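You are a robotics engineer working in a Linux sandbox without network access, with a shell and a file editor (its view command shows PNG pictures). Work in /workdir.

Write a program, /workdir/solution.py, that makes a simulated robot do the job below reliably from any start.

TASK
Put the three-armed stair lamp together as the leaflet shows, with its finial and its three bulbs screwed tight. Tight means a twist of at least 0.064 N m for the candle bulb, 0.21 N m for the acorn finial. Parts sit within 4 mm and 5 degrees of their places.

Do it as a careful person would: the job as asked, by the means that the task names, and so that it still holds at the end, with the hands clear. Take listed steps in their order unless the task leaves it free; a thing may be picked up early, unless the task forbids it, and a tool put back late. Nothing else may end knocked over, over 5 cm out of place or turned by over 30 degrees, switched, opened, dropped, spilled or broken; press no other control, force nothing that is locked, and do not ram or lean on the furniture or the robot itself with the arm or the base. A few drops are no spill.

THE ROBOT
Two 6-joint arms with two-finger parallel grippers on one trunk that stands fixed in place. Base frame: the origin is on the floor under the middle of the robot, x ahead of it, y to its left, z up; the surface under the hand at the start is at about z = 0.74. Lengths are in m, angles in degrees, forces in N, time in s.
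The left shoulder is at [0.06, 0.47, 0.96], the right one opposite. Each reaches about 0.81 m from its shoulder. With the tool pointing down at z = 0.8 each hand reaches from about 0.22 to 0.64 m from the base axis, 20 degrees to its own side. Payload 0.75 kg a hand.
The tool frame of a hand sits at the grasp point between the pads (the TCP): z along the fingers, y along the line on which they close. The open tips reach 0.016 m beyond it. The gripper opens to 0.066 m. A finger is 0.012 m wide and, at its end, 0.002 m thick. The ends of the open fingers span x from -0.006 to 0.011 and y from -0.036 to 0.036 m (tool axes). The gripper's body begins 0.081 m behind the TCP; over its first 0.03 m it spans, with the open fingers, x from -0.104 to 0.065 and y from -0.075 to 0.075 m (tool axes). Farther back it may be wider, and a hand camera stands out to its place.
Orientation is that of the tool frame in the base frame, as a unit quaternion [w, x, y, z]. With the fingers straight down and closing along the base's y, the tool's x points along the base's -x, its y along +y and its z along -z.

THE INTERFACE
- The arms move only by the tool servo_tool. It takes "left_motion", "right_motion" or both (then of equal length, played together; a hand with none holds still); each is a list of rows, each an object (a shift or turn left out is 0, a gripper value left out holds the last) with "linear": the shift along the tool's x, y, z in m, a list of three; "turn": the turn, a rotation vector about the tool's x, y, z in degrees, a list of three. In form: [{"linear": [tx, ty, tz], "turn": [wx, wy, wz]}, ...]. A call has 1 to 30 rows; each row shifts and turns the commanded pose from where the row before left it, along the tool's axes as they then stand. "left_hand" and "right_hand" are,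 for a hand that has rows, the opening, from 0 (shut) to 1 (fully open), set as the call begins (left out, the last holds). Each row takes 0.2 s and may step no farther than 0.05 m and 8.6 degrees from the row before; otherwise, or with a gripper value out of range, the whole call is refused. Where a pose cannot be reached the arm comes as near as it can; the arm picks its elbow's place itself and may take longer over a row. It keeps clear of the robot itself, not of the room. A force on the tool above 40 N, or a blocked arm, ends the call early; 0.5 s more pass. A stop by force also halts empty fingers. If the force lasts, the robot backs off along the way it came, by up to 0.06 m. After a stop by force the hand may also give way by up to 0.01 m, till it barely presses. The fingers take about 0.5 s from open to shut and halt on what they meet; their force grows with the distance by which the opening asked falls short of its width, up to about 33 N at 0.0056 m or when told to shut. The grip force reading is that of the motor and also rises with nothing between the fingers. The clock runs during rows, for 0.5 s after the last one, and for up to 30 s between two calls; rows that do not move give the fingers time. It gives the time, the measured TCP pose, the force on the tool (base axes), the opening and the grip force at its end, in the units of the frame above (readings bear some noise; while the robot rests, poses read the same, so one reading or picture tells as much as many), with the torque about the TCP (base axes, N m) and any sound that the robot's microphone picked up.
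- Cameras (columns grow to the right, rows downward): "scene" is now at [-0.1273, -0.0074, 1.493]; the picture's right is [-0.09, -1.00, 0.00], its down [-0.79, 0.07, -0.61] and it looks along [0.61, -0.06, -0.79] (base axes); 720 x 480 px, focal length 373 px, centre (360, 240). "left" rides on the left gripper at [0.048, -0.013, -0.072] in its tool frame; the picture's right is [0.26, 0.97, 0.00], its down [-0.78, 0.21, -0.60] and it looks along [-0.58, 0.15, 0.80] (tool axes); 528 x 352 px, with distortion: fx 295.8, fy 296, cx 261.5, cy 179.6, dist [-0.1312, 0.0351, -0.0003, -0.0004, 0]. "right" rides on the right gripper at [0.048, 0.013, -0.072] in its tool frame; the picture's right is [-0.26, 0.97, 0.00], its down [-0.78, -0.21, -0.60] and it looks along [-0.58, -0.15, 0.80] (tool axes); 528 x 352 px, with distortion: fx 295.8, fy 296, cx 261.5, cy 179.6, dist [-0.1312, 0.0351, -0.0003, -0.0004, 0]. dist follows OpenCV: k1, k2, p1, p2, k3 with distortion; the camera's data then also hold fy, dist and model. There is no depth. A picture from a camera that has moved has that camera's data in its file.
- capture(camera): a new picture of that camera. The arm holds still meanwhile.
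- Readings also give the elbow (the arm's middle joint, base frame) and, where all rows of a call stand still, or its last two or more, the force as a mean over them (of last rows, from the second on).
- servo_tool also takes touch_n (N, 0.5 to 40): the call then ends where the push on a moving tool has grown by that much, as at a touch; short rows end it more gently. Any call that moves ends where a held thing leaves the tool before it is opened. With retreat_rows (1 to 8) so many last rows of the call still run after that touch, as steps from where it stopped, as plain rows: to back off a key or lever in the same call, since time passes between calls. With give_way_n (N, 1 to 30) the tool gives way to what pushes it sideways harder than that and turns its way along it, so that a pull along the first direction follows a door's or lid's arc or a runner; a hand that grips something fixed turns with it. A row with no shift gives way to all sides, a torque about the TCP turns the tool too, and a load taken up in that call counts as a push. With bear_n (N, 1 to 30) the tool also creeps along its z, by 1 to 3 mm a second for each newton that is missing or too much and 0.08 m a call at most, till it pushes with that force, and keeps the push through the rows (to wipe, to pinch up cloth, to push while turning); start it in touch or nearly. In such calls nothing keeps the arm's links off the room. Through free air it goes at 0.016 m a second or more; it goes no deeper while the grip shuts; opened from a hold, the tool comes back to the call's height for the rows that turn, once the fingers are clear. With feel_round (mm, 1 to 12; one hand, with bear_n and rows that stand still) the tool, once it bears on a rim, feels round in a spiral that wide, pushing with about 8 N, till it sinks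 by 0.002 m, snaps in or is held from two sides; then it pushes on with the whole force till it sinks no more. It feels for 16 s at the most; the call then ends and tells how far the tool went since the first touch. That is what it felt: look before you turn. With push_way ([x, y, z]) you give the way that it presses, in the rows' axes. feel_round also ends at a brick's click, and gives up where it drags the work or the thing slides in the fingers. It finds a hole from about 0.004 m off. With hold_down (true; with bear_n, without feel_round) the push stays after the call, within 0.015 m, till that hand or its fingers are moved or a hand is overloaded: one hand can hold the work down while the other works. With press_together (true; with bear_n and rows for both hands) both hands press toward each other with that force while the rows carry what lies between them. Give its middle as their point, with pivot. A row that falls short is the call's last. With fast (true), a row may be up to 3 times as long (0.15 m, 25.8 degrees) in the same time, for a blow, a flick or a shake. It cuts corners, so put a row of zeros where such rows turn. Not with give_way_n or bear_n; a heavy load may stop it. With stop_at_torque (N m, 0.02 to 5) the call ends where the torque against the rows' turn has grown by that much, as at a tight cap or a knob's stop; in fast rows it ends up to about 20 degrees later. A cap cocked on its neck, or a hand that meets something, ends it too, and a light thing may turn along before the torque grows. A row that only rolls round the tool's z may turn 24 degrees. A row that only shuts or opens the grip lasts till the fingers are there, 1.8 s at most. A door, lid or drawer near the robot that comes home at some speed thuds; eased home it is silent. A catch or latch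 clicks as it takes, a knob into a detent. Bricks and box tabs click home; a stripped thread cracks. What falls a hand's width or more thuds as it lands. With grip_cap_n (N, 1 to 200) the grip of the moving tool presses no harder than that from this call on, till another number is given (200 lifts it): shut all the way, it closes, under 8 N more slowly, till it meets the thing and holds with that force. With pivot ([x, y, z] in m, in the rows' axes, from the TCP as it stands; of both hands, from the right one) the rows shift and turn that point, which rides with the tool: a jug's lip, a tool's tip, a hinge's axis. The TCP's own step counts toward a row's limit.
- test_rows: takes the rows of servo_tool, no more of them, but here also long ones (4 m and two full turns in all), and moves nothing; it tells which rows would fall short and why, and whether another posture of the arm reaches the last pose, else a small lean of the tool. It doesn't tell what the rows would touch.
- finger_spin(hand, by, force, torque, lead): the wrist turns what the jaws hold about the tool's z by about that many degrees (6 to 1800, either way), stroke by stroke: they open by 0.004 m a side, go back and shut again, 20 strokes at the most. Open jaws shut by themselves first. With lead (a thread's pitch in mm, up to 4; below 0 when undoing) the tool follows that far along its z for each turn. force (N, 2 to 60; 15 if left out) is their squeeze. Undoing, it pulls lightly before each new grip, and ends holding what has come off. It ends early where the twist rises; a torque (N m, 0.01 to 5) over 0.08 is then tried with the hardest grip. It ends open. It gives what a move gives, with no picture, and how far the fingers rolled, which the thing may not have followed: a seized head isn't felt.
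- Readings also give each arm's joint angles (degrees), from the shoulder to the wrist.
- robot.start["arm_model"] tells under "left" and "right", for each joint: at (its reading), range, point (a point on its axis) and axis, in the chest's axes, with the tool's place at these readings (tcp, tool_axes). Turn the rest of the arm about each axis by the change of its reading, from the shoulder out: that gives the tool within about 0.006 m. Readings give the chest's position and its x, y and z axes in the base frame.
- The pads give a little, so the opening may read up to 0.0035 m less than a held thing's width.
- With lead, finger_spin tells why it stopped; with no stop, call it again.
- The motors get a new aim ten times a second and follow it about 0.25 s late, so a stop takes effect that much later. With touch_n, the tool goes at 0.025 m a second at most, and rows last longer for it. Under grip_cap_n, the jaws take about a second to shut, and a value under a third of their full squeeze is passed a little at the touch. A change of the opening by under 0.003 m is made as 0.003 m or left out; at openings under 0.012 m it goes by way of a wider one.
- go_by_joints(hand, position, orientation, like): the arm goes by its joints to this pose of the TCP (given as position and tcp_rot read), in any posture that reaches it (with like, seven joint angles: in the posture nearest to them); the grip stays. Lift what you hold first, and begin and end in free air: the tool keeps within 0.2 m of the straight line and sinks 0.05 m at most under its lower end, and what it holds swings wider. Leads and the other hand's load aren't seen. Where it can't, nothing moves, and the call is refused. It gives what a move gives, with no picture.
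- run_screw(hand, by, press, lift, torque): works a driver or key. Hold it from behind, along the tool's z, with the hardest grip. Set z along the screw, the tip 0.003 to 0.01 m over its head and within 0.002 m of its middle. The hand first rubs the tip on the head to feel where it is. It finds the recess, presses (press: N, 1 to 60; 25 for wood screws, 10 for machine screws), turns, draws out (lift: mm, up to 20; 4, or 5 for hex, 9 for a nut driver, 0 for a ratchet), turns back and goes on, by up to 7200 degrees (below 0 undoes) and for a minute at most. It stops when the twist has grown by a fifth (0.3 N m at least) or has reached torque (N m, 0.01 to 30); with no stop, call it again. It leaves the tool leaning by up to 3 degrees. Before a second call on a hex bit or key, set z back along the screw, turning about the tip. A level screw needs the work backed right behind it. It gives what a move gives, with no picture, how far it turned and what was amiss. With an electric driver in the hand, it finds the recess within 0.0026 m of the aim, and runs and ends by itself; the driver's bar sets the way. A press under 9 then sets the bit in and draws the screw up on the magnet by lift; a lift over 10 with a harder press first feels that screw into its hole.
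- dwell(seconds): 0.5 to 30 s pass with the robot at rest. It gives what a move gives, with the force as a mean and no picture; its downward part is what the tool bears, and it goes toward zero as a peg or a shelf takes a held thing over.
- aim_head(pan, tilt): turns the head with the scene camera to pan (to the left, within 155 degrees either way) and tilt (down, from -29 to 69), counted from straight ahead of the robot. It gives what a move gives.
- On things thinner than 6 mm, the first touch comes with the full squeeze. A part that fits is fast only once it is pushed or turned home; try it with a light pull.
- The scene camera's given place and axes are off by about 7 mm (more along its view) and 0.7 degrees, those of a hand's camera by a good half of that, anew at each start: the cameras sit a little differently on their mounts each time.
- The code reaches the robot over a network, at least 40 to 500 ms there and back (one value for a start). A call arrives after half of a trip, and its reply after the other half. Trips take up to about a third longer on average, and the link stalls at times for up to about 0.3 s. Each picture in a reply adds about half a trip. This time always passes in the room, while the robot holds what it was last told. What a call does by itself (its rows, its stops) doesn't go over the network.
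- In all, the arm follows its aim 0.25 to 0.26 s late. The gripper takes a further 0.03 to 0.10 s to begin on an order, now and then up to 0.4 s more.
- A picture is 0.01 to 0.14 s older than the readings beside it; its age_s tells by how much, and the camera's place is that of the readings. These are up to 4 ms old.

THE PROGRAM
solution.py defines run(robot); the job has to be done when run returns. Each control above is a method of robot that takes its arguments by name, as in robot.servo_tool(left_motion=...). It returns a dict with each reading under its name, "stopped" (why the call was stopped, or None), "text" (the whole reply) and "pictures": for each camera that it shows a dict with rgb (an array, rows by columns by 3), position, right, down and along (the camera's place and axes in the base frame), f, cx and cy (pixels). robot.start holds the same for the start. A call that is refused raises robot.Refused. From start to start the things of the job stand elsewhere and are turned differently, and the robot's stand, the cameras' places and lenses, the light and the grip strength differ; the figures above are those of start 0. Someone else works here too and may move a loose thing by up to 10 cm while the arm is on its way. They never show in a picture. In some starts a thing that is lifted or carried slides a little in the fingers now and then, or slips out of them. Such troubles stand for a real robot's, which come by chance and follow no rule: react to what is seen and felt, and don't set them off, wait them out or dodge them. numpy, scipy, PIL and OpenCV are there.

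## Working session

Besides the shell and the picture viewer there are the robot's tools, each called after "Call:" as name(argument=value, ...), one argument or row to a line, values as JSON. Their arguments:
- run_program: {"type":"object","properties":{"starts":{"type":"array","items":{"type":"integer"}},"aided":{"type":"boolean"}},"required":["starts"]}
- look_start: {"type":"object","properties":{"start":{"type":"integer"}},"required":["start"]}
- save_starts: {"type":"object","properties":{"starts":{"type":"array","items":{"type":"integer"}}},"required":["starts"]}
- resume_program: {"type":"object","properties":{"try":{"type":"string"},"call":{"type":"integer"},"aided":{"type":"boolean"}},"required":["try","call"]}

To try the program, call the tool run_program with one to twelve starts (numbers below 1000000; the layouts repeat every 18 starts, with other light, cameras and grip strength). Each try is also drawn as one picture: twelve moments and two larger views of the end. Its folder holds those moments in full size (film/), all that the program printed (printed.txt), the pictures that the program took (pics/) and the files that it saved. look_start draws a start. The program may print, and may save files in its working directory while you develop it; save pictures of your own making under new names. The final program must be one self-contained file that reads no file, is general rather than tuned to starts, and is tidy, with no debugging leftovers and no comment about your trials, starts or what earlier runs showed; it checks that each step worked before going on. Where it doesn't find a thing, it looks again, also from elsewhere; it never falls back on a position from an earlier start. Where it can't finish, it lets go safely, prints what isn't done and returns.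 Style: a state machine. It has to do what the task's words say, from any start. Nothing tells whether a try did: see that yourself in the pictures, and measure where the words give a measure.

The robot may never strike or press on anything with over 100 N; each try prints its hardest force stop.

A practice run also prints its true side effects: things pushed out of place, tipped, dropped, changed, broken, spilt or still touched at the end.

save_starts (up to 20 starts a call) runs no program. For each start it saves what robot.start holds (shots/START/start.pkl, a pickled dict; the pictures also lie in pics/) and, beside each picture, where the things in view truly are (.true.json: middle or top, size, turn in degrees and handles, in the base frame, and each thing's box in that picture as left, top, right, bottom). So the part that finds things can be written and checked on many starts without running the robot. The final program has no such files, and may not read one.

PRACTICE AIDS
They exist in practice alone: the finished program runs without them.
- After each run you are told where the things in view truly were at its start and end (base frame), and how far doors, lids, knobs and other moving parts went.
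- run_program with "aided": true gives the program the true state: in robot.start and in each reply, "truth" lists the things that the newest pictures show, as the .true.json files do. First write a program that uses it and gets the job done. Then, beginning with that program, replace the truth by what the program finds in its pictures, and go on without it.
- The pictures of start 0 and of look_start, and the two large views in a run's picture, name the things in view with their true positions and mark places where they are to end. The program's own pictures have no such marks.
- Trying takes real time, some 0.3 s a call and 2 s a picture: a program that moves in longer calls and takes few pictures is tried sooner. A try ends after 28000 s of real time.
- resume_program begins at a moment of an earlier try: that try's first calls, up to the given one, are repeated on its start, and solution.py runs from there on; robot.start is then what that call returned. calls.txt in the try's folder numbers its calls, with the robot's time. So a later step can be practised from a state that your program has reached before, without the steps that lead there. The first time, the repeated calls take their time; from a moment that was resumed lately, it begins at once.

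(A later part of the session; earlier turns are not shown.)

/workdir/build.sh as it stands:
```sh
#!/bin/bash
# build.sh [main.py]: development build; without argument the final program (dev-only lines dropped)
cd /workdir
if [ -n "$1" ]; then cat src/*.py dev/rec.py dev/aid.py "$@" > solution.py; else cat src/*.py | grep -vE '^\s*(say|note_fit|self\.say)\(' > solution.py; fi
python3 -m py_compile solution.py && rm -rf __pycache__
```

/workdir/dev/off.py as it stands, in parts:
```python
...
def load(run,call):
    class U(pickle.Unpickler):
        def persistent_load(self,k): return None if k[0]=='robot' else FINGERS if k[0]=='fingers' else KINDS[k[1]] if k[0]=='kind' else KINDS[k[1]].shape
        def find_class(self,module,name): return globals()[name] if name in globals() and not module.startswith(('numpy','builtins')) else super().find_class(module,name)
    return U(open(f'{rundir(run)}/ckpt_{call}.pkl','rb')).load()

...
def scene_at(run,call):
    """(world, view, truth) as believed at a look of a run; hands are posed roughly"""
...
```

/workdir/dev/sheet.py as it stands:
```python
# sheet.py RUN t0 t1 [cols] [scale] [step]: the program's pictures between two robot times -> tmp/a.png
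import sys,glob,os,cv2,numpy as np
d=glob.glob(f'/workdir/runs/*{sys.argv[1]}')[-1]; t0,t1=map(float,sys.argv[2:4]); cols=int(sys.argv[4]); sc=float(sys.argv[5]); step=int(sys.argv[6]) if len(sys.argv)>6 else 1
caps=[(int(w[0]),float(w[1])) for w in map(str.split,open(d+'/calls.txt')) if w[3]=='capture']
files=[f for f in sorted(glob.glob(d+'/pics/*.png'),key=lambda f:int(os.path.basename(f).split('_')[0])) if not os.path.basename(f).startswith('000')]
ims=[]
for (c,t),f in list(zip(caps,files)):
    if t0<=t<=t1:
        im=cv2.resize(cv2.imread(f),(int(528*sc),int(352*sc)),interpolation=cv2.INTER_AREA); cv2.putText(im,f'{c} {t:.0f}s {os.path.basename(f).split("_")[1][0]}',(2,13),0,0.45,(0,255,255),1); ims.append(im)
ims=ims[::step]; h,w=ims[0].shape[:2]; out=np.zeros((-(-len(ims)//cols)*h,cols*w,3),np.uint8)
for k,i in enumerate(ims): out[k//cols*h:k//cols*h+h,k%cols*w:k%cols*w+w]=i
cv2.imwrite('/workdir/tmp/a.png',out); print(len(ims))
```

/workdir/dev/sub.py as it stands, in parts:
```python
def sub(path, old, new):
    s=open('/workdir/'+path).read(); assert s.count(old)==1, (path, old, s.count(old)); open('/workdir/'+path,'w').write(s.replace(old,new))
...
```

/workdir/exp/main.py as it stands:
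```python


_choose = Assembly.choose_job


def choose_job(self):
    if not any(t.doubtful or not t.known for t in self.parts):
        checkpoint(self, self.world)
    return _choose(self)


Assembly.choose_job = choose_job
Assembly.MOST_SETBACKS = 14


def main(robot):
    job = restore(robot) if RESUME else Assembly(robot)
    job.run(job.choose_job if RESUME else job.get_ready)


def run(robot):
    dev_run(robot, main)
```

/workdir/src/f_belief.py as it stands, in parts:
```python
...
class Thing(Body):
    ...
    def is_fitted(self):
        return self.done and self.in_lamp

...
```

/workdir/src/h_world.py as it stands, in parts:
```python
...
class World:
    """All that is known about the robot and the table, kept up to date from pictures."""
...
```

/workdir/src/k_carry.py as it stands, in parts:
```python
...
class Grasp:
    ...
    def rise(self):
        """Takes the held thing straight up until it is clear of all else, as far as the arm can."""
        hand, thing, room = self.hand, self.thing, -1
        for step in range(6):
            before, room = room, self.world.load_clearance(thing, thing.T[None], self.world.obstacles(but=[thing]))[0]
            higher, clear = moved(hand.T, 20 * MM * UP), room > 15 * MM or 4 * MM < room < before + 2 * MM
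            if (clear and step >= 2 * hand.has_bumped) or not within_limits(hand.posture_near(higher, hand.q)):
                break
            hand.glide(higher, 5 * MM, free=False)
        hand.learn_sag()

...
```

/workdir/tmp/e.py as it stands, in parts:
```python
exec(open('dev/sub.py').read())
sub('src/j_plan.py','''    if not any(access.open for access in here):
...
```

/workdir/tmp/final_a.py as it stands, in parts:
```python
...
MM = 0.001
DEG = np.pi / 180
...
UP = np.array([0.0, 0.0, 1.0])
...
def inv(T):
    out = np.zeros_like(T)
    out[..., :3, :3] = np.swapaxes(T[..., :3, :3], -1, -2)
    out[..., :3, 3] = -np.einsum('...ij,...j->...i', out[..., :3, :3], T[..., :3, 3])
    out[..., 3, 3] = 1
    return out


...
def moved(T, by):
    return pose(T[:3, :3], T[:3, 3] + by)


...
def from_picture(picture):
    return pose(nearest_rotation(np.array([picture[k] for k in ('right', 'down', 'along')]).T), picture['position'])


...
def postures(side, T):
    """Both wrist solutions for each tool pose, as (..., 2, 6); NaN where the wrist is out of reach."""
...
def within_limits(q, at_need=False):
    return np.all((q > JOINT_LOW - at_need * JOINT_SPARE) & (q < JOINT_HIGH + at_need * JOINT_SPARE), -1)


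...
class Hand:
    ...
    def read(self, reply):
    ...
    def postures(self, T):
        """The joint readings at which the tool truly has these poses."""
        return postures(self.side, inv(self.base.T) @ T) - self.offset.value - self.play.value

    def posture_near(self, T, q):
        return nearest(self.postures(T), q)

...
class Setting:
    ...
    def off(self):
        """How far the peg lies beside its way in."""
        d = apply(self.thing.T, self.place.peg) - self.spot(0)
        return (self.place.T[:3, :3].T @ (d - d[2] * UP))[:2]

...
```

```bash
cd /workdir && cat src/g_hand.py
```

```text
# ---------------------------------------------------------------- the hands

STIFFNESS = np.array([1.5, 5.5, 4.0, 1.2, 2.0, 0.25]) / DEG
FREE_TORQUE = np.array([1.0, 1.7, 2.0, 0.45, 1.6, 0.3])
PARKED = np.array([5, -25, 115, 0, 80, 0]) * DEG
STILL = {'linear': [0.0, 0.0, 0.0]}


def outreach(q):
    """How far the upper arm, the forearm and the hand each stand out level, away from the shoulder."""
    slope = q[1] + q[2]
    hand = np.sin(slope) * np.cos(q[4]) + np.cos(slope) * np.sin(q[4]) * np.cos(q[3])
    return UPPER_ARM * np.sin(q[1]) + ELBOW_OFFSET * np.cos(q[1]), FOREARM * np.sin(slope), WRIST_TO_TCP * hand


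def usual_sag(q):
    """How far each joint hangs beyond its aim under the arm's weight."""
    upper, fore, hand = outreach(q)
    return np.array([0, 4 * upper + 1.1 * fore + 0.9 * hand, 2.2 * fore + 0.6 * hand, 0, 1.5 * hand, 0]) * DEG


def friction(q):
    """How far each joint trails its aim before it moves; for the shoulder, that grows with the arm's reach."""
    return np.array([0.25, 1.5 * max(sum(outreach(q)[:2]), 0.25), 0.43, 0.12, 0.1, 0.25]) * DEG


def finger_section(z):
    """The limits x0, x1, y0, y1 of the finger on the +y side at depth z, y counted from its pad (mm)."""
    return np.array([-1.7, 8.2, -0.26, 1.32]) + (16 - z) / 56 * np.array([-19.4, 11.6, 5.16, 23.28])


def finger_balls():
    balls = [(x, 16, z, 14) for x in (-10, 5, 20) for z in (-53, -69)]
    for z in (15.2, 12, 8, 3, -3, -10, -18, -27, -38):
        x0, x1, y0, y1 = finger_section(z)
        r = (y1 - y0) / 2
        balls += [(x, y0 + r, z, r) for x in np.linspace(x0 + 0.8 * r, x1 - 0.8 * r, 3)]
    return np.array(balls) * MM


FINGER_BALLS = finger_balls()
BODY_BALLS = MM * np.array([(x, y, -96, 17) for x in (-9, 9) for y in range(-66, 67, 22)]
                           + [(x, y, z, 19) for x in (-92, -68) for y in (-10, 10) for z in (-114, -138)]
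                           + [(53, -13, -85, 19), (53, 13, -85, 19), (33, 0, -100, 20), (-40, 0, -125, 22),
                              (0, 0, -130, 33), (0, 0, -165, 33), (0, 0, -200, 38)])


def gripper_balls(opening):
    """Balls (x, y, z, radius) that cover the gripper, in the tool frame."""
    finger = FINGER_BALLS + (0, opening / 2, 0, 0)
    return np.vstack([BODY_BALLS, finger, finger * (1, -1, 1, 1)])


def limb_balls(frames):
    """Centres of seven balls along the forearm, from the elbow on, and of five along the upper arm."""
    return np.concatenate([apply(frames[2], np.outer(np.linspace(0, 0.26, 7), UP)),
                           apply(frames[1], np.outer(np.linspace(0.05, 0.3, 5), UP))], -2)


LIMB_RADII = np.r_[[0.04] * 5, [0.032] * 2, [0.045] * 5]


class Hand:
    """One arm: its readings, the errors in them, and the aim that its motors hold."""

    def __init__(self, belief, call, start, name):
        self.name, self.call = name, call
        self.side = 1 if name == 'left' else -1
        self.base = Body(belief, np.eye(4))
        self.base.loosen(0.15, 2, shift(*shoulder(self.side)))
        self.offset = Angles(belief, (1.2, 1.5, 1.5, 3, 3, 3))
        self.play = Angles(belief, (0.08, 0.08, 0.1, 0.15, 0.15, 0.15))
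        self.q = None
        self.read(start)
        self.given_mount = inv(links(self.side, self.q)[-1]) @ from_picture(start['pictures'][name])
        self.camera = Body(belief, self.given_mount, self)
        self.camera.loosen(0.35, 3.5, self.camera.T)
        self.fingers = Body(belief, np.eye(4), self)
        self.sag, self.slack, self.aim = usual_sag(self.q), np.zeros(6), self.q - usual_sag(self.q)
        self.load, self.has_bumped = None, False

    # -- where it is

    def read(self, reply):
        self.opening = reply[self.name + '_grip_width']
        self.take_reading(np.delete(reply[self.name + '_joint angles'], 2) * DEG, 0.03 * DEG,
                          from_reading(reply[self.name + '_position'], reply[self.name + '_tcp_rot']))
        force = np.array(reply[self.name + '_contact_force'])
        moment = reply[self.name + '_moment'] + np.cross(reply[self.name + '_position'], force)
        self.twist = -links(self.side, self.q)[-1][:3, 2] @ reply[self.name + '_moment']
        self.effort = np.abs(joint_twists(self.side, self.q).T @ np.r_[moment, force] / FREE_TORQUE).max()

    def read_picture(self, picture):
        self.take_reading(self.q, 0.3 * DEG, from_picture(picture) @ inv(self.given_mount))

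    def take_reading(self, q, roughly, T):
        """Joint angles that agree best with the rounded angles q and the tool pose T."""
        F = links(self.side, q)[-1]
        scale = np.r_[[0.03 * DEG] * 3, [0.05 * MM] * 3]
        rows = np.vstack([adjoint(inv(F)) @ joint_twists(self.side, q) / scale[:, None], np.eye(6) / roughly])
        q = q + np.linalg.lstsq(rows, np.r_[untwist(inv(F) @ T) / scale, np.zeros(6)], rcond=None)[0]
        if self.q is not None:
            self.play.fade(np.exp(-norm((q - self.q) * (1, 1, 1, 0.5, 0.5, 0.3)) / (30 * DEG)))
        self.q = q

    def frames(self, q):
        return [self.base.T @ f for f in links(self.side, q + self.offset.value + self.play.value)]

    @property
    def T(self):
        return self.frames(self.q)[-1]

    def jacobian(self):
        J = self.base.jacobian()
        joints = adjoint(self.base.T) @ joint_twists(self.side, self.q + self.offset.value + self.play.value)
        J[:, self.offset.slot] = J[:, self.play.slot] = joints
        return J

    def postures(self, T):
        """The joint readings at which the tool truly has these poses."""
        return postures(self.side, inv(self.base.T) @ T) - self.offset.value - self.play.value

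    def posture_near(self, T, q):
        return nearest(self.postures(T), q)

    def balls(self):
        frames, gripper = self.frames(self.q), gripper_balls(self.opening)
        return np.vstack([apply(frames[-1], gripper[:, :3]), limb_balls(frames)]), np.r_[gripper[:, 3], LIMB_RADII]

    # -- moving

    @property
    def rest(self):
        """The posture in which the arm would stand if it touched nothing."""
        return self.aim + self.sag - self.slack

    def lead(self, q):
        """The aim that takes the joints to a posture against their sag and friction."""
        return q - self.sag + np.clip(self.slack + 40 * (q - self.rest), -friction(q), friction(q))

    def note_aim(self, aim):
        self.slack = np.clip(self.slack + aim - self.aim, -friction(aim), friction(aim))
        self.aim = aim

    def learn_sag(self):
        usual = usual_sag(self.q)
        self.sag = np.clip(self.q + self.slack - self.aim, usual - 3 * DEG, usual + 3 * DEG)

    def arrive_freely(self):
        """After a move through free air the joints should bear no more than their friction."""
        if self.effort > 2.2:
            self.has_bumped = True
            raise Trouble(f'the {self.name} hand has run into something')
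        self.learn_sag()

    def lose_aim(self):
        """After a stop the robot aims at where it stands."""
        self.slack, self.aim = np.zeros(6), self.q

    def jump(self, q):
        """Goes by the joints to a posture, through free air. The joints may swing past their aims and stick there."""
        self.sag = usual_sag(q)
        aim = self.lead(q)
        T = links(self.side, aim)[-1]
        try:
            reply = self.call('go_by_joints', hand=self.name, position=T[:3, 3].tolist(),
                              orientation=np.roll(Rotation.from_matrix(T[:3, :3]).as_quat(), 1).tolist(),
                              like=np.insert(aim / DEG, 2, 0).tolist())
            self.note_aim(aim)
        except Refusal:
            reply = self.send(self.rows_to(aim, 1 + int(np.abs(aim - self.aim).sum() / (4 * DEG))) + [STILL])
        if reply['stopped'] or np.abs(self.q - q).max() > 6 * DEG:
            self.lose_aim()
            raise Trouble(f'the {self.name} arm did not get where it was sent: {reply["stopped"]}')
        self.slack = np.clip(self.aim + self.sag - self.q, -1.5 * friction(q), 1.5 * friction(q))
        self.arrive_freely()

    def row_to(self, aim):
        step = inv(links(self.side, self.aim)[-1]) @ links(self.side, aim)[-1]
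        self.note_aim(aim)
        return {'linear': step[:3, 3].round(7).tolist(), 'turn': (log(step[:3, :3]) / DEG).round(4).tolist()}

    def rows_to(self, aim, least=1):
        """Rows that take the aim there in even steps, each within the limits of a row."""
        distance, angle = gap(links(self.side, self.aim)[-1], links(self.side, aim)[-1])
        count = max(least, 1 + int(max(distance / (45 * MM), angle / (8 * DEG))))
        return [self.row_to(step) for step in np.linspace(self.aim, aim, count + 1)[1:]]

    def send(self, rows, **more):
        for first in range(0, len(rows), 30):
            try:
                reply = self.call('servo_tool', **{self.name + '_motion': rows[first:first + 30]}, **more)
                if reply['stopped']:
                    raise Trouble(f'the {self.name} hand was stopped: {reply["stopped"]}')
            except Trouble:
                self.lose_aim()
                raise
        return reply

    def give(self, point, force):
        """How far the joints have to be aimed beyond their posture for a point of the tool to push with a force."""
        return np.r_[np.cross(apply(self.T, point), force), force] @ joint_twists(self.side, self.q) / STIFFNESS

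    def follow(self, poses, free=True, gives=0):
        """Takes the tool through poses that lie a row apart."""
        path = [self.rest]
        for T in poses:
            path.append(self.posture_near(T, path[-1]))
        if np.isnan(path).any() or np.abs(np.diff(path, axis=0)).max() > 25 * DEG:
            raise Trouble(f'the {self.name} arm cannot follow that path')
        self.send([row for q in np.array(path[1:]) + gives for row in self.rows_to(self.lead(q))] + [STILL])
        if free:
            self.arrive_freely()

    def glide(self, goal, pace=20 * MM, free=True, point=(0, 0, 0)):
        """Turns the tool to a pose while a point of it goes along a straight line, at most pace per row."""
        start, goal = self.frames(self.rest)[-1] @ shift(*point), goal @ shift(*point)
        distance, angle = gap(start, goal)
        count = int(max(np.ceil(distance / pace), np.ceil(angle / min(5 * DEG, pace / 0.12)), 1))
        self.follow([blend(start, goal, (k + 1) / count) @ inv(shift(*point)) for k in range(count)], free)

    def slide(self, point, path, free=True):
        """Takes a point of the tool through nearby places without turning the aim, which would unsettle the wrist."""
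        rows = []
        for goal in path:
            aimed, here = links(self.side, self.aim)[-1], apply(self.frames(self.rest)[-1], point)
            per_shift = np.linalg.solve(joint_twists(self.side, self.aim), np.eye(6)[:, 3:])
            moves = (adjoint(shift(*-here)) @ joint_twists(self.side, self.rest + self.offset.value))[3:]
            d, most = np.zeros(3), friction(self.aim)
            for _ in range(200):
                wanted = self.slack + per_shift @ d
                turn = wanted - np.clip(wanted, -most, most)
                d = np.clip(d + 0.4 * (goal - here - moves @ turn), -26 * MM, 26 * MM)
            aim = nearest(postures(self.side, moved(aimed, d)), self.aim)
            if np.isnan(aim).any():
                break
            rows.append(self.row_to(aim))
        self.send(rows + [STILL, STILL])
        if len(rows) < len(path):
            raise Trouble(f'the {self.name} arm is at the end of its reach')
        if free:
            self.arrive_freely()

    def slide_to(self, point, goal, pace=4 * MM, free=True):
        here = apply(self.frames(self.rest)[-1], point)
        self.slide(point, np.linspace(here, goal, 2 + int(norm(goal - here) / pace))[1:], free)

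    @property
    def unrolled(self):
        """The clockwise roll that takes the last joint to the middle of its range."""
        return self.side * self.aim[5]

    def roll(self, angle, sink=0.0, pace=23 * DEG, **more):
        """Turns the tool about its own axis, clockwise as seen from the wrist, while it sinks along it."""
        count, rows = 1 + int(abs(angle) / pace), []
        for _ in range(count):
            T = links(self.side, self.aim)[-1] @ shift(z=sink / count) @ rz(angle / count)
            rows.append(self.row_to(nearest(postures(self.side, T), self.aim)))
        self.send(rows + [STILL], **more)

    def settle(self, goal, point=(0, 0, 0), within=0.6 * MM, tries=5):
        """Brings the tool to a pose, judged at a point of it."""
        for attempt in range(tries):
            off = apply(goal, point) - apply(self.T, point)
            if gap(self.T, goal)[1] > 1.0 * DEG * (1 + attempt / 4) or norm(off) > 6 * MM:
                self.glide(goal, 8 * MM)
            elif norm(off * (1, 1, 0.6)) > within:
                self.slide_to(point, apply(goal, point))

    def relax(self):
        """Takes the strain out of an arm that presses on something."""
        self.send(self.rows_to(self.q - self.sag, 3))
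        self.slack = np.zeros(6)

    def set_opening(self, opening, squeeze=5):
        """Opens the fingers so wide, or, given 0, shuts them with so many newtons."""
        part = float(np.clip(opening / FULL_OPENING, 0, 1))
        self.send([STILL] * (3 if part else 7), **{self.name + '_hand': part}, grip_cap_n=200 if part else squeeze)
```

```bash
cd /workdir && rm -f tmp/a.png && sed -n 848,885p runs/039_start205/calls.txt | tr '\n' ';'; python3 dev/sheet.py 039_start205 1700 1850 4 0.7
```

```text
848 1723.6 s servo_tool;849 1725.1 s servo_tool;850 1726.6 s servo_tool;851 1728.1 s servo_tool;852 1729.8 s servo_tool;853 1730.2 s capture;854 1738.1 s servo_tool;855 1738.5 s capture;856 1740.9 s servo_tool;857 1742.8 s servo_tool;858 1743.2 s capture;859 1745.6 s dwell;860 1749.5 s dwell;861 1754.1 s dwell;862 1760.3 s dwell;863 1765.2 s dwell;864 1770.1 s dwell;865 1771.6 s servo_tool;866 1773.1 s servo_tool;867 1774.8 s servo_tool;868 1776.9 s servo_tool;869 1777.3 s capture;870 1780.1 s go_by_joints;871 1782.2 s go_by_joints;872 1784.3 s go_by_joints;873 1785.6 s go_by_joints;874 1787.4 s go_by_joints;875 1789.2 s go_by_joints;876 1791.0 s go_by_joints;877 1791.4 s capture;878 1794.0 s servo_tool;879 1796.7 s go_by_joints;880 1799.2 s go_by_joints;881 1800.4 s go_by_joints;882 1800.8 s capture;883 1802.8 s servo_tool;884 1803.2 s capture;885 1805.8 s servo_tool;16
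```

View /workdir/tmp/a.png

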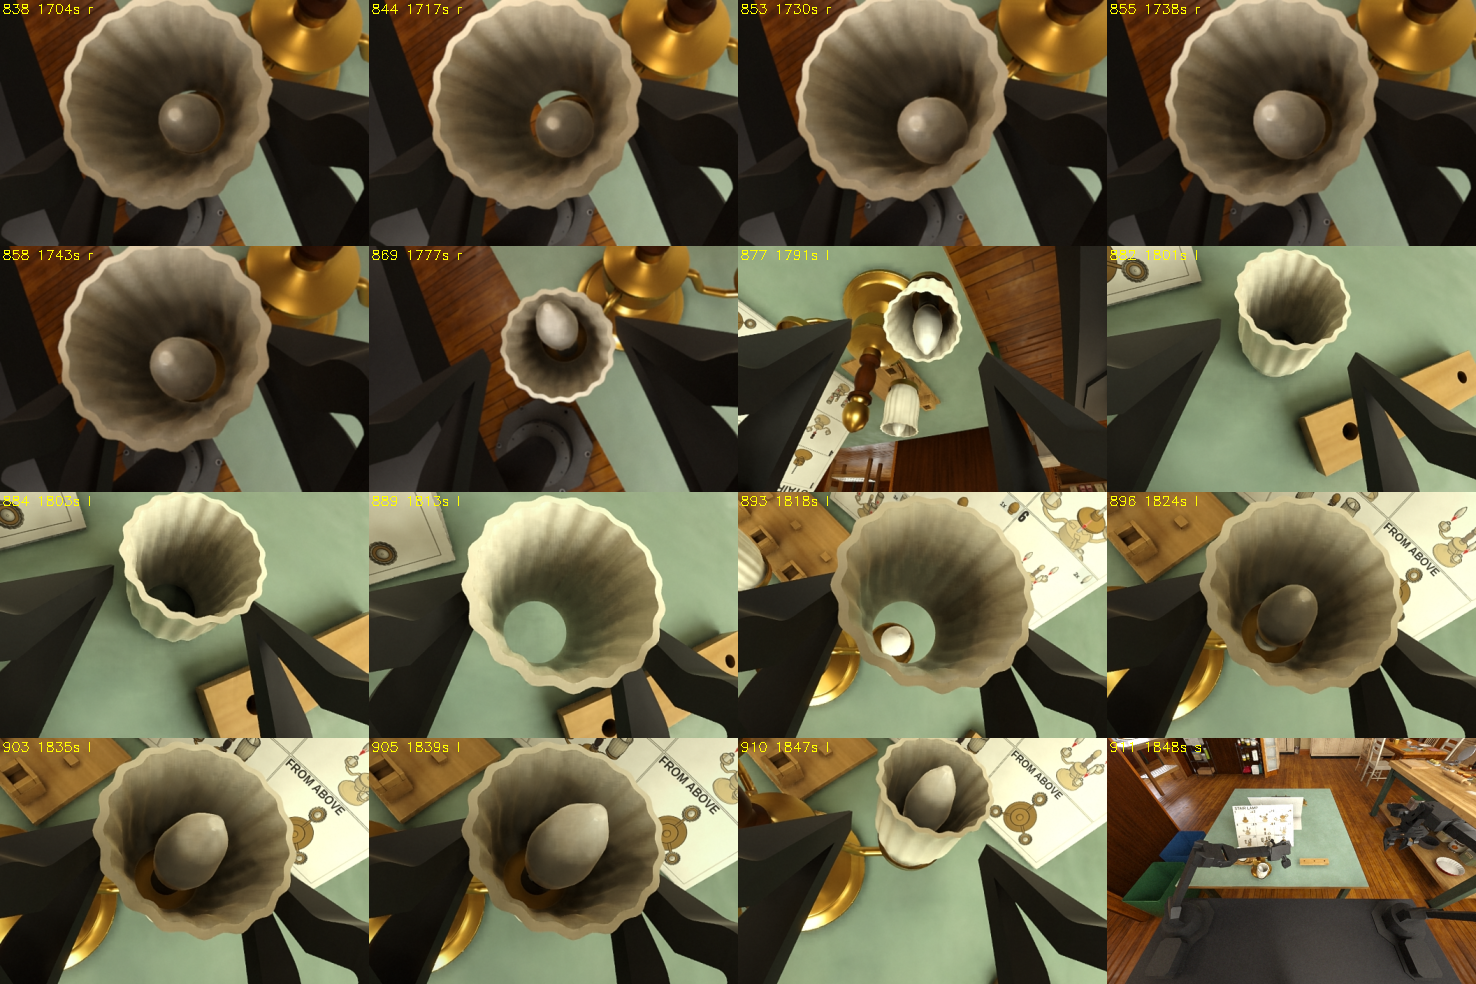

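```bash
cd /workdir && cat src/b_arm.py; grep -n "within_limits" src/*.py; grep -l "no free way" runs/03[1-8]*/printed.txt; grep -c "no room to set" runs/03[1-8]*/printed.txt | grep -v ":0"
```

```text
# ---------------------------------------------------------------- the arms' kinematics

UPPER_ARM, ELBOW_OFFSET, FOREARM, WRIST_TO_TCP = 0.3, 0.05955, 0.3, 0.1998
JOINT_LOW = np.array([-168, -98, 22, -165, -99, -168]) * DEG
JOINT_HIGH = np.array([168, 69, 172, 165, 120, 168]) * DEG
JOINT_SPARE = np.array([4, 0, 3, 6, 3, 5]) * DEG
FULL_OPENING = 0.066
TOOL_DOWN = ry(np.pi)


def shoulder(side):
    return np.array([0.06, 0.47 * side, 0.96])


def links(side, q):
    """The frames after each of the six joints, for one posture or a stack of them."""
    frame, frames = shift(*shoulder(side)), []
    for step in (rz(-side * q[..., 0]), ry(q[..., 1]), shift(ELBOW_OFFSET, 0, UPPER_ARM) @ ry(q[..., 2]),
                 shift(z=FOREARM) @ rz(-side * q[..., 3]), ry(q[..., 4]),
                 rz(-side * q[..., 5]) @ shift(z=WRIST_TO_TCP)):
        frame = frame @ step
        frames.append(frame)
    return frames


def joint_twists(side, q):
    """Columns: the tool's turn about the base's origin and its shift, per radian of each joint."""
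    frames = links(side, q)
    axes = np.array([f[:3, 1] if j in (1, 2, 4) else -side * f[:3, 2] for j, f in enumerate(frames)])
    return np.hstack([axes, np.cross([f[:3, 3] for f in frames], axes)]).T


def postures(side, T):
    """Both wrist solutions for each tool pose, as (..., 2, 6); NaN where the wrist is out of reach."""
    d = T[..., :3, 3] - WRIST_TO_TCP * T[..., :3, 2] - shoulder(side)
    span, upper = np.linalg.norm(d, axis=-1), np.hypot(UPPER_ARM, ELBOW_OFFSET)
    azimuth, slope = np.arctan2(d[..., 1], d[..., 0]), np.arccos(d[..., 2] / span)
    with np.errstate(invalid='ignore'):
        above = np.arccos((upper ** 2 + span ** 2 - FOREARM ** 2) / (2 * upper * span))
        below = np.arccos((FOREARM ** 2 + span ** 2 - upper ** 2) / (2 * FOREARM * span))
    lift = slope - above - np.arctan2(ELBOW_OFFSET, UPPER_ARM)
    M = inv(rz(azimuth) @ ry(slope + below)) @ T
    roll, twirl = np.arctan2(M[..., 1, 2], M[..., 0, 2]), np.arctan2(M[..., 2, 1], -M[..., 2, 0])
    bend = np.arccos(np.clip(M[..., 2, 2], -1, 1))
    return np.stack([np.stack([-side * azimuth, lift, slope + below - lift, wrap(flip - side * roll),
                               sign * bend, wrap(flip - side * twirl)], -1)
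                     for flip, sign in ((0, 1), (np.pi, -1))], -2)


def nearest(options, q):
    """Of some postures, the one that is nearest to q."""
    found = q + wrap(options - q)
    return found[np.argmin(np.nan_to_num(np.abs(found - q).sum(1), nan=99))]


def within_limits(q, at_need=False):
    return np.all((q > JOINT_LOW - at_need * JOINT_SPARE) & (q < JOINT_HIGH + at_need * JOINT_SPARE), -1)


def tool_facing(yaw, pitch=0.0, roll=0.0):
    """Tool orientation with its camera looking toward yaw and its fingers swung up that way by pitch."""
    return rz(yaw) @ ry(-np.asarray(pitch)) @ TOOL_DOWN @ rz(roll)
src/b_arm.py:58:def within_limits(q, at_need=False):
src/h_world.py:268:                if within_limits(higher):
src/j_plan.py:94:    return np.where(within_limits(q, at_need) & (np.abs(q[..., 4]) > (10 if at_need else 12) * DEG), cost, np.inf)
src/k_carry.py:132:            if (clear and step >= 2 * hand.has_bumped) or not within_limits(hand.posture_near(higher, hand.q)):
src/k_carry.py:459:        if not within_limits(q, True) or self.world.clearance(hand, q[None], hand.opening, obstacles)[0] < -1 * MM:
runs/031_start111/printed.txt
runs/034_start124/printed.txt
runs/031_start113/printed.txt:2
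runs/037_start143/printed.txt:2
```

```bash
cd /workdir && cat > tmp/q205.py <<'EOF'
import json,os
exec(open('/workdir/dev/off.py').read())
d='/workdir/runs/039_start205'
caps=[int(w[0]) for w in map(str.split,open(d+'/calls.txt')) if w[3]=='capture']
files=dict(zip(caps,[f for f in sorted(glob.glob(d+'/pics/*.png'),key=lambda f:int(os.path.basename(f).split('_')[0])) if not os.path.basename(f).startswith('000')]))
w,v0,_=scene_at('038_start144',484); h=w.hands[1]
for c in caps:
    if 815<c<870 and 'right' in files[c]:
        T=from_picture(json.load(open(files[c][:-4]+'.json')))@inv(h.given_mount)
        print(c,T[:3,3],T[:3,2],postures(-1,T)[0]/DEG, postures(-1,moved(T,0.02*UP))[0]/DEG)
EOF
python3 tmp/q205.py; grep -n -B12 -A6 "no room to set" runs/037_start143/printed.txt | cut -c1-200 | head -60
```

```text
816 [0.32 0.19 0.89] [ 0.22  0.72 -0.66] [ 67.34  50.18  55.98   9.34  25.54 168.46] [ 67.34  48.81  54.67   8.52  28.19 169.39]
818 [0.32 0.19 0.89] [ 0.22  0.71 -0.67] [ 67.35  50.65  54.56   8.83  27.17 169.13] [ 67.35  49.33  53.17   8.09  29.85 169.97]
821 [0.32 0.19 0.91] [ 0.22  0.72 -0.66] [ 67.31  49.68  53.92   8.6   28.21 169.25] [ 67.31  48.5   52.27   7.89  31.01 170.07]
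825 [0.32 0.19 0.91] [ 0.2   0.7  -0.68] [ 67.39  49.86  52.5    9.12  31.08 169.08] [ 67.39  48.76  50.7    8.42  33.95 169.9 ]
833 [0.32 0.19 0.89] [ 0.21  0.7  -0.68] [ 67.52  51.25  53.01   8.63  29.2  169.5 ] [ 67.52  49.98  51.54   7.95  31.92 170.28]
835 [0.32 0.19 0.89] [ 0.22  0.7  -0.68] [ 67.48  50.65  54.23   7.45  28.2  171.04] [ 67.48  49.35  52.8    6.85  30.91 171.73]
838 [0.32 0.19 0.9 ] [ 0.21  0.69 -0.69] [ 67.48  49.92  53.26   7.62  30.56 170.66] [ 67.48  48.76  51.57   7.04  33.39 171.34]
844 [0.32 0.19 0.9 ] [ 0.22  0.69 -0.69] [ 67.88  50.83  50.78   6.09  32.29 172.57] [ 67.88  49.78  48.92   5.64  35.19 173.11]
853 [0.32 0.19 0.89] [ 0.21  0.71 -0.68] [ 67.6   51.37  52.97   8.97  28.65 169.49] [ 67.6   50.09  51.52   8.26  31.36 170.31]
855 [0.32 0.19 0.89] [ 0.24  0.71 -0.66] [ 67.62  50.14  56.09   6.8   25.37 171.16] [ 67.62  48.76  54.79   6.2   28.04 171.84]
858 [0.32 0.19 0.9 ] [ 0.23  0.7  -0.68] [ 67.61  49.86  54.83   5.94  28.18 172.01] [ 67.61  48.59  53.33   5.45  30.94 172.56]
869 [0.31 0.15 0.94] [ 0.24  0.7  -0.67] [ 67.45  38.88  67.64   6.8   25.77 171.26] [ 67.45  37.7   65.81   6.15  28.76 172.  ]
1-Setback: the left arm did not get where it was sent: stopped (left hand): the held thing left the tool; the commanded pose is now the measured one.
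2-Setback: the shade does not seem to sit in its place.
3:Setback: no room to set the shade in as it is held.
4-Setback: the shade cannot be set down as it is held.
5:Setback: no room to set the shade in as it is held.
6-Setback: the shade cannot be set down as it is held.
7-The lamp is together.
```

```bash
cd /workdir && python3 - <<'EOF'
exec(open('dev/sub.py').read())
sub('src/k_carry.py', """            higher, clear = moved(hand.T, 20 * MM * UP), room > 15 * MM or 4 * MM < room < before + 2 * MM
            if (clear and step >= 2 * hand.has_bumped) or not within_limits(hand.posture_near(higher, hand.q)):
""", """            higher, clear = moved(hand.T, 20 * MM * UP), room > 15 * MM or 4 * MM < room < before + 2 * MM
            if (clear and step >= 2 * hand.has_bumped) or not within_limits(hand.posture_near(higher, hand.q), True):
""")
sub('src/h_world.py', "                if within_limits(higher):\n", "                if within_limits(higher, not within_limits(q)):\n")
EOF
./build.sh && python3 dev/lint.py; ./build.sh exp/main.py && timeout 500 python3 dev/virt.py 3 2>&1 | tail -3
```

```text
lines 3116 long [] trailing []
unused defs []
unused names []
unused attrs []
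imports ['cv2', 'np', 'ndimage', 'ConvexHull', 'Rotation'] unused []
undefined []
undefined self attrs []
[(2833, "print(f'Setback: {trouble}.')"), (3108, "print(f'Setback: {trouble}.')"), (3110, "print('Not done: ' + ', '.join(undone) + '.' if undone else 'The lamp is togethe")]
3 covr30:0+1>(54,-20) foor30:0+0>(36,9) arml25:0+1 arml25:1+1 arml20:1+3 covr30:1+0 coll0:0+0 finr52:1+1 bulr-75:1+4 bulr90:1+1>(57,-18) bulr-52:2+1 bulr90:1+1>(57,-18) bulr-52:2+1 shar-38:1+1 shar-15:0+0 shal45:2+6 19s
```

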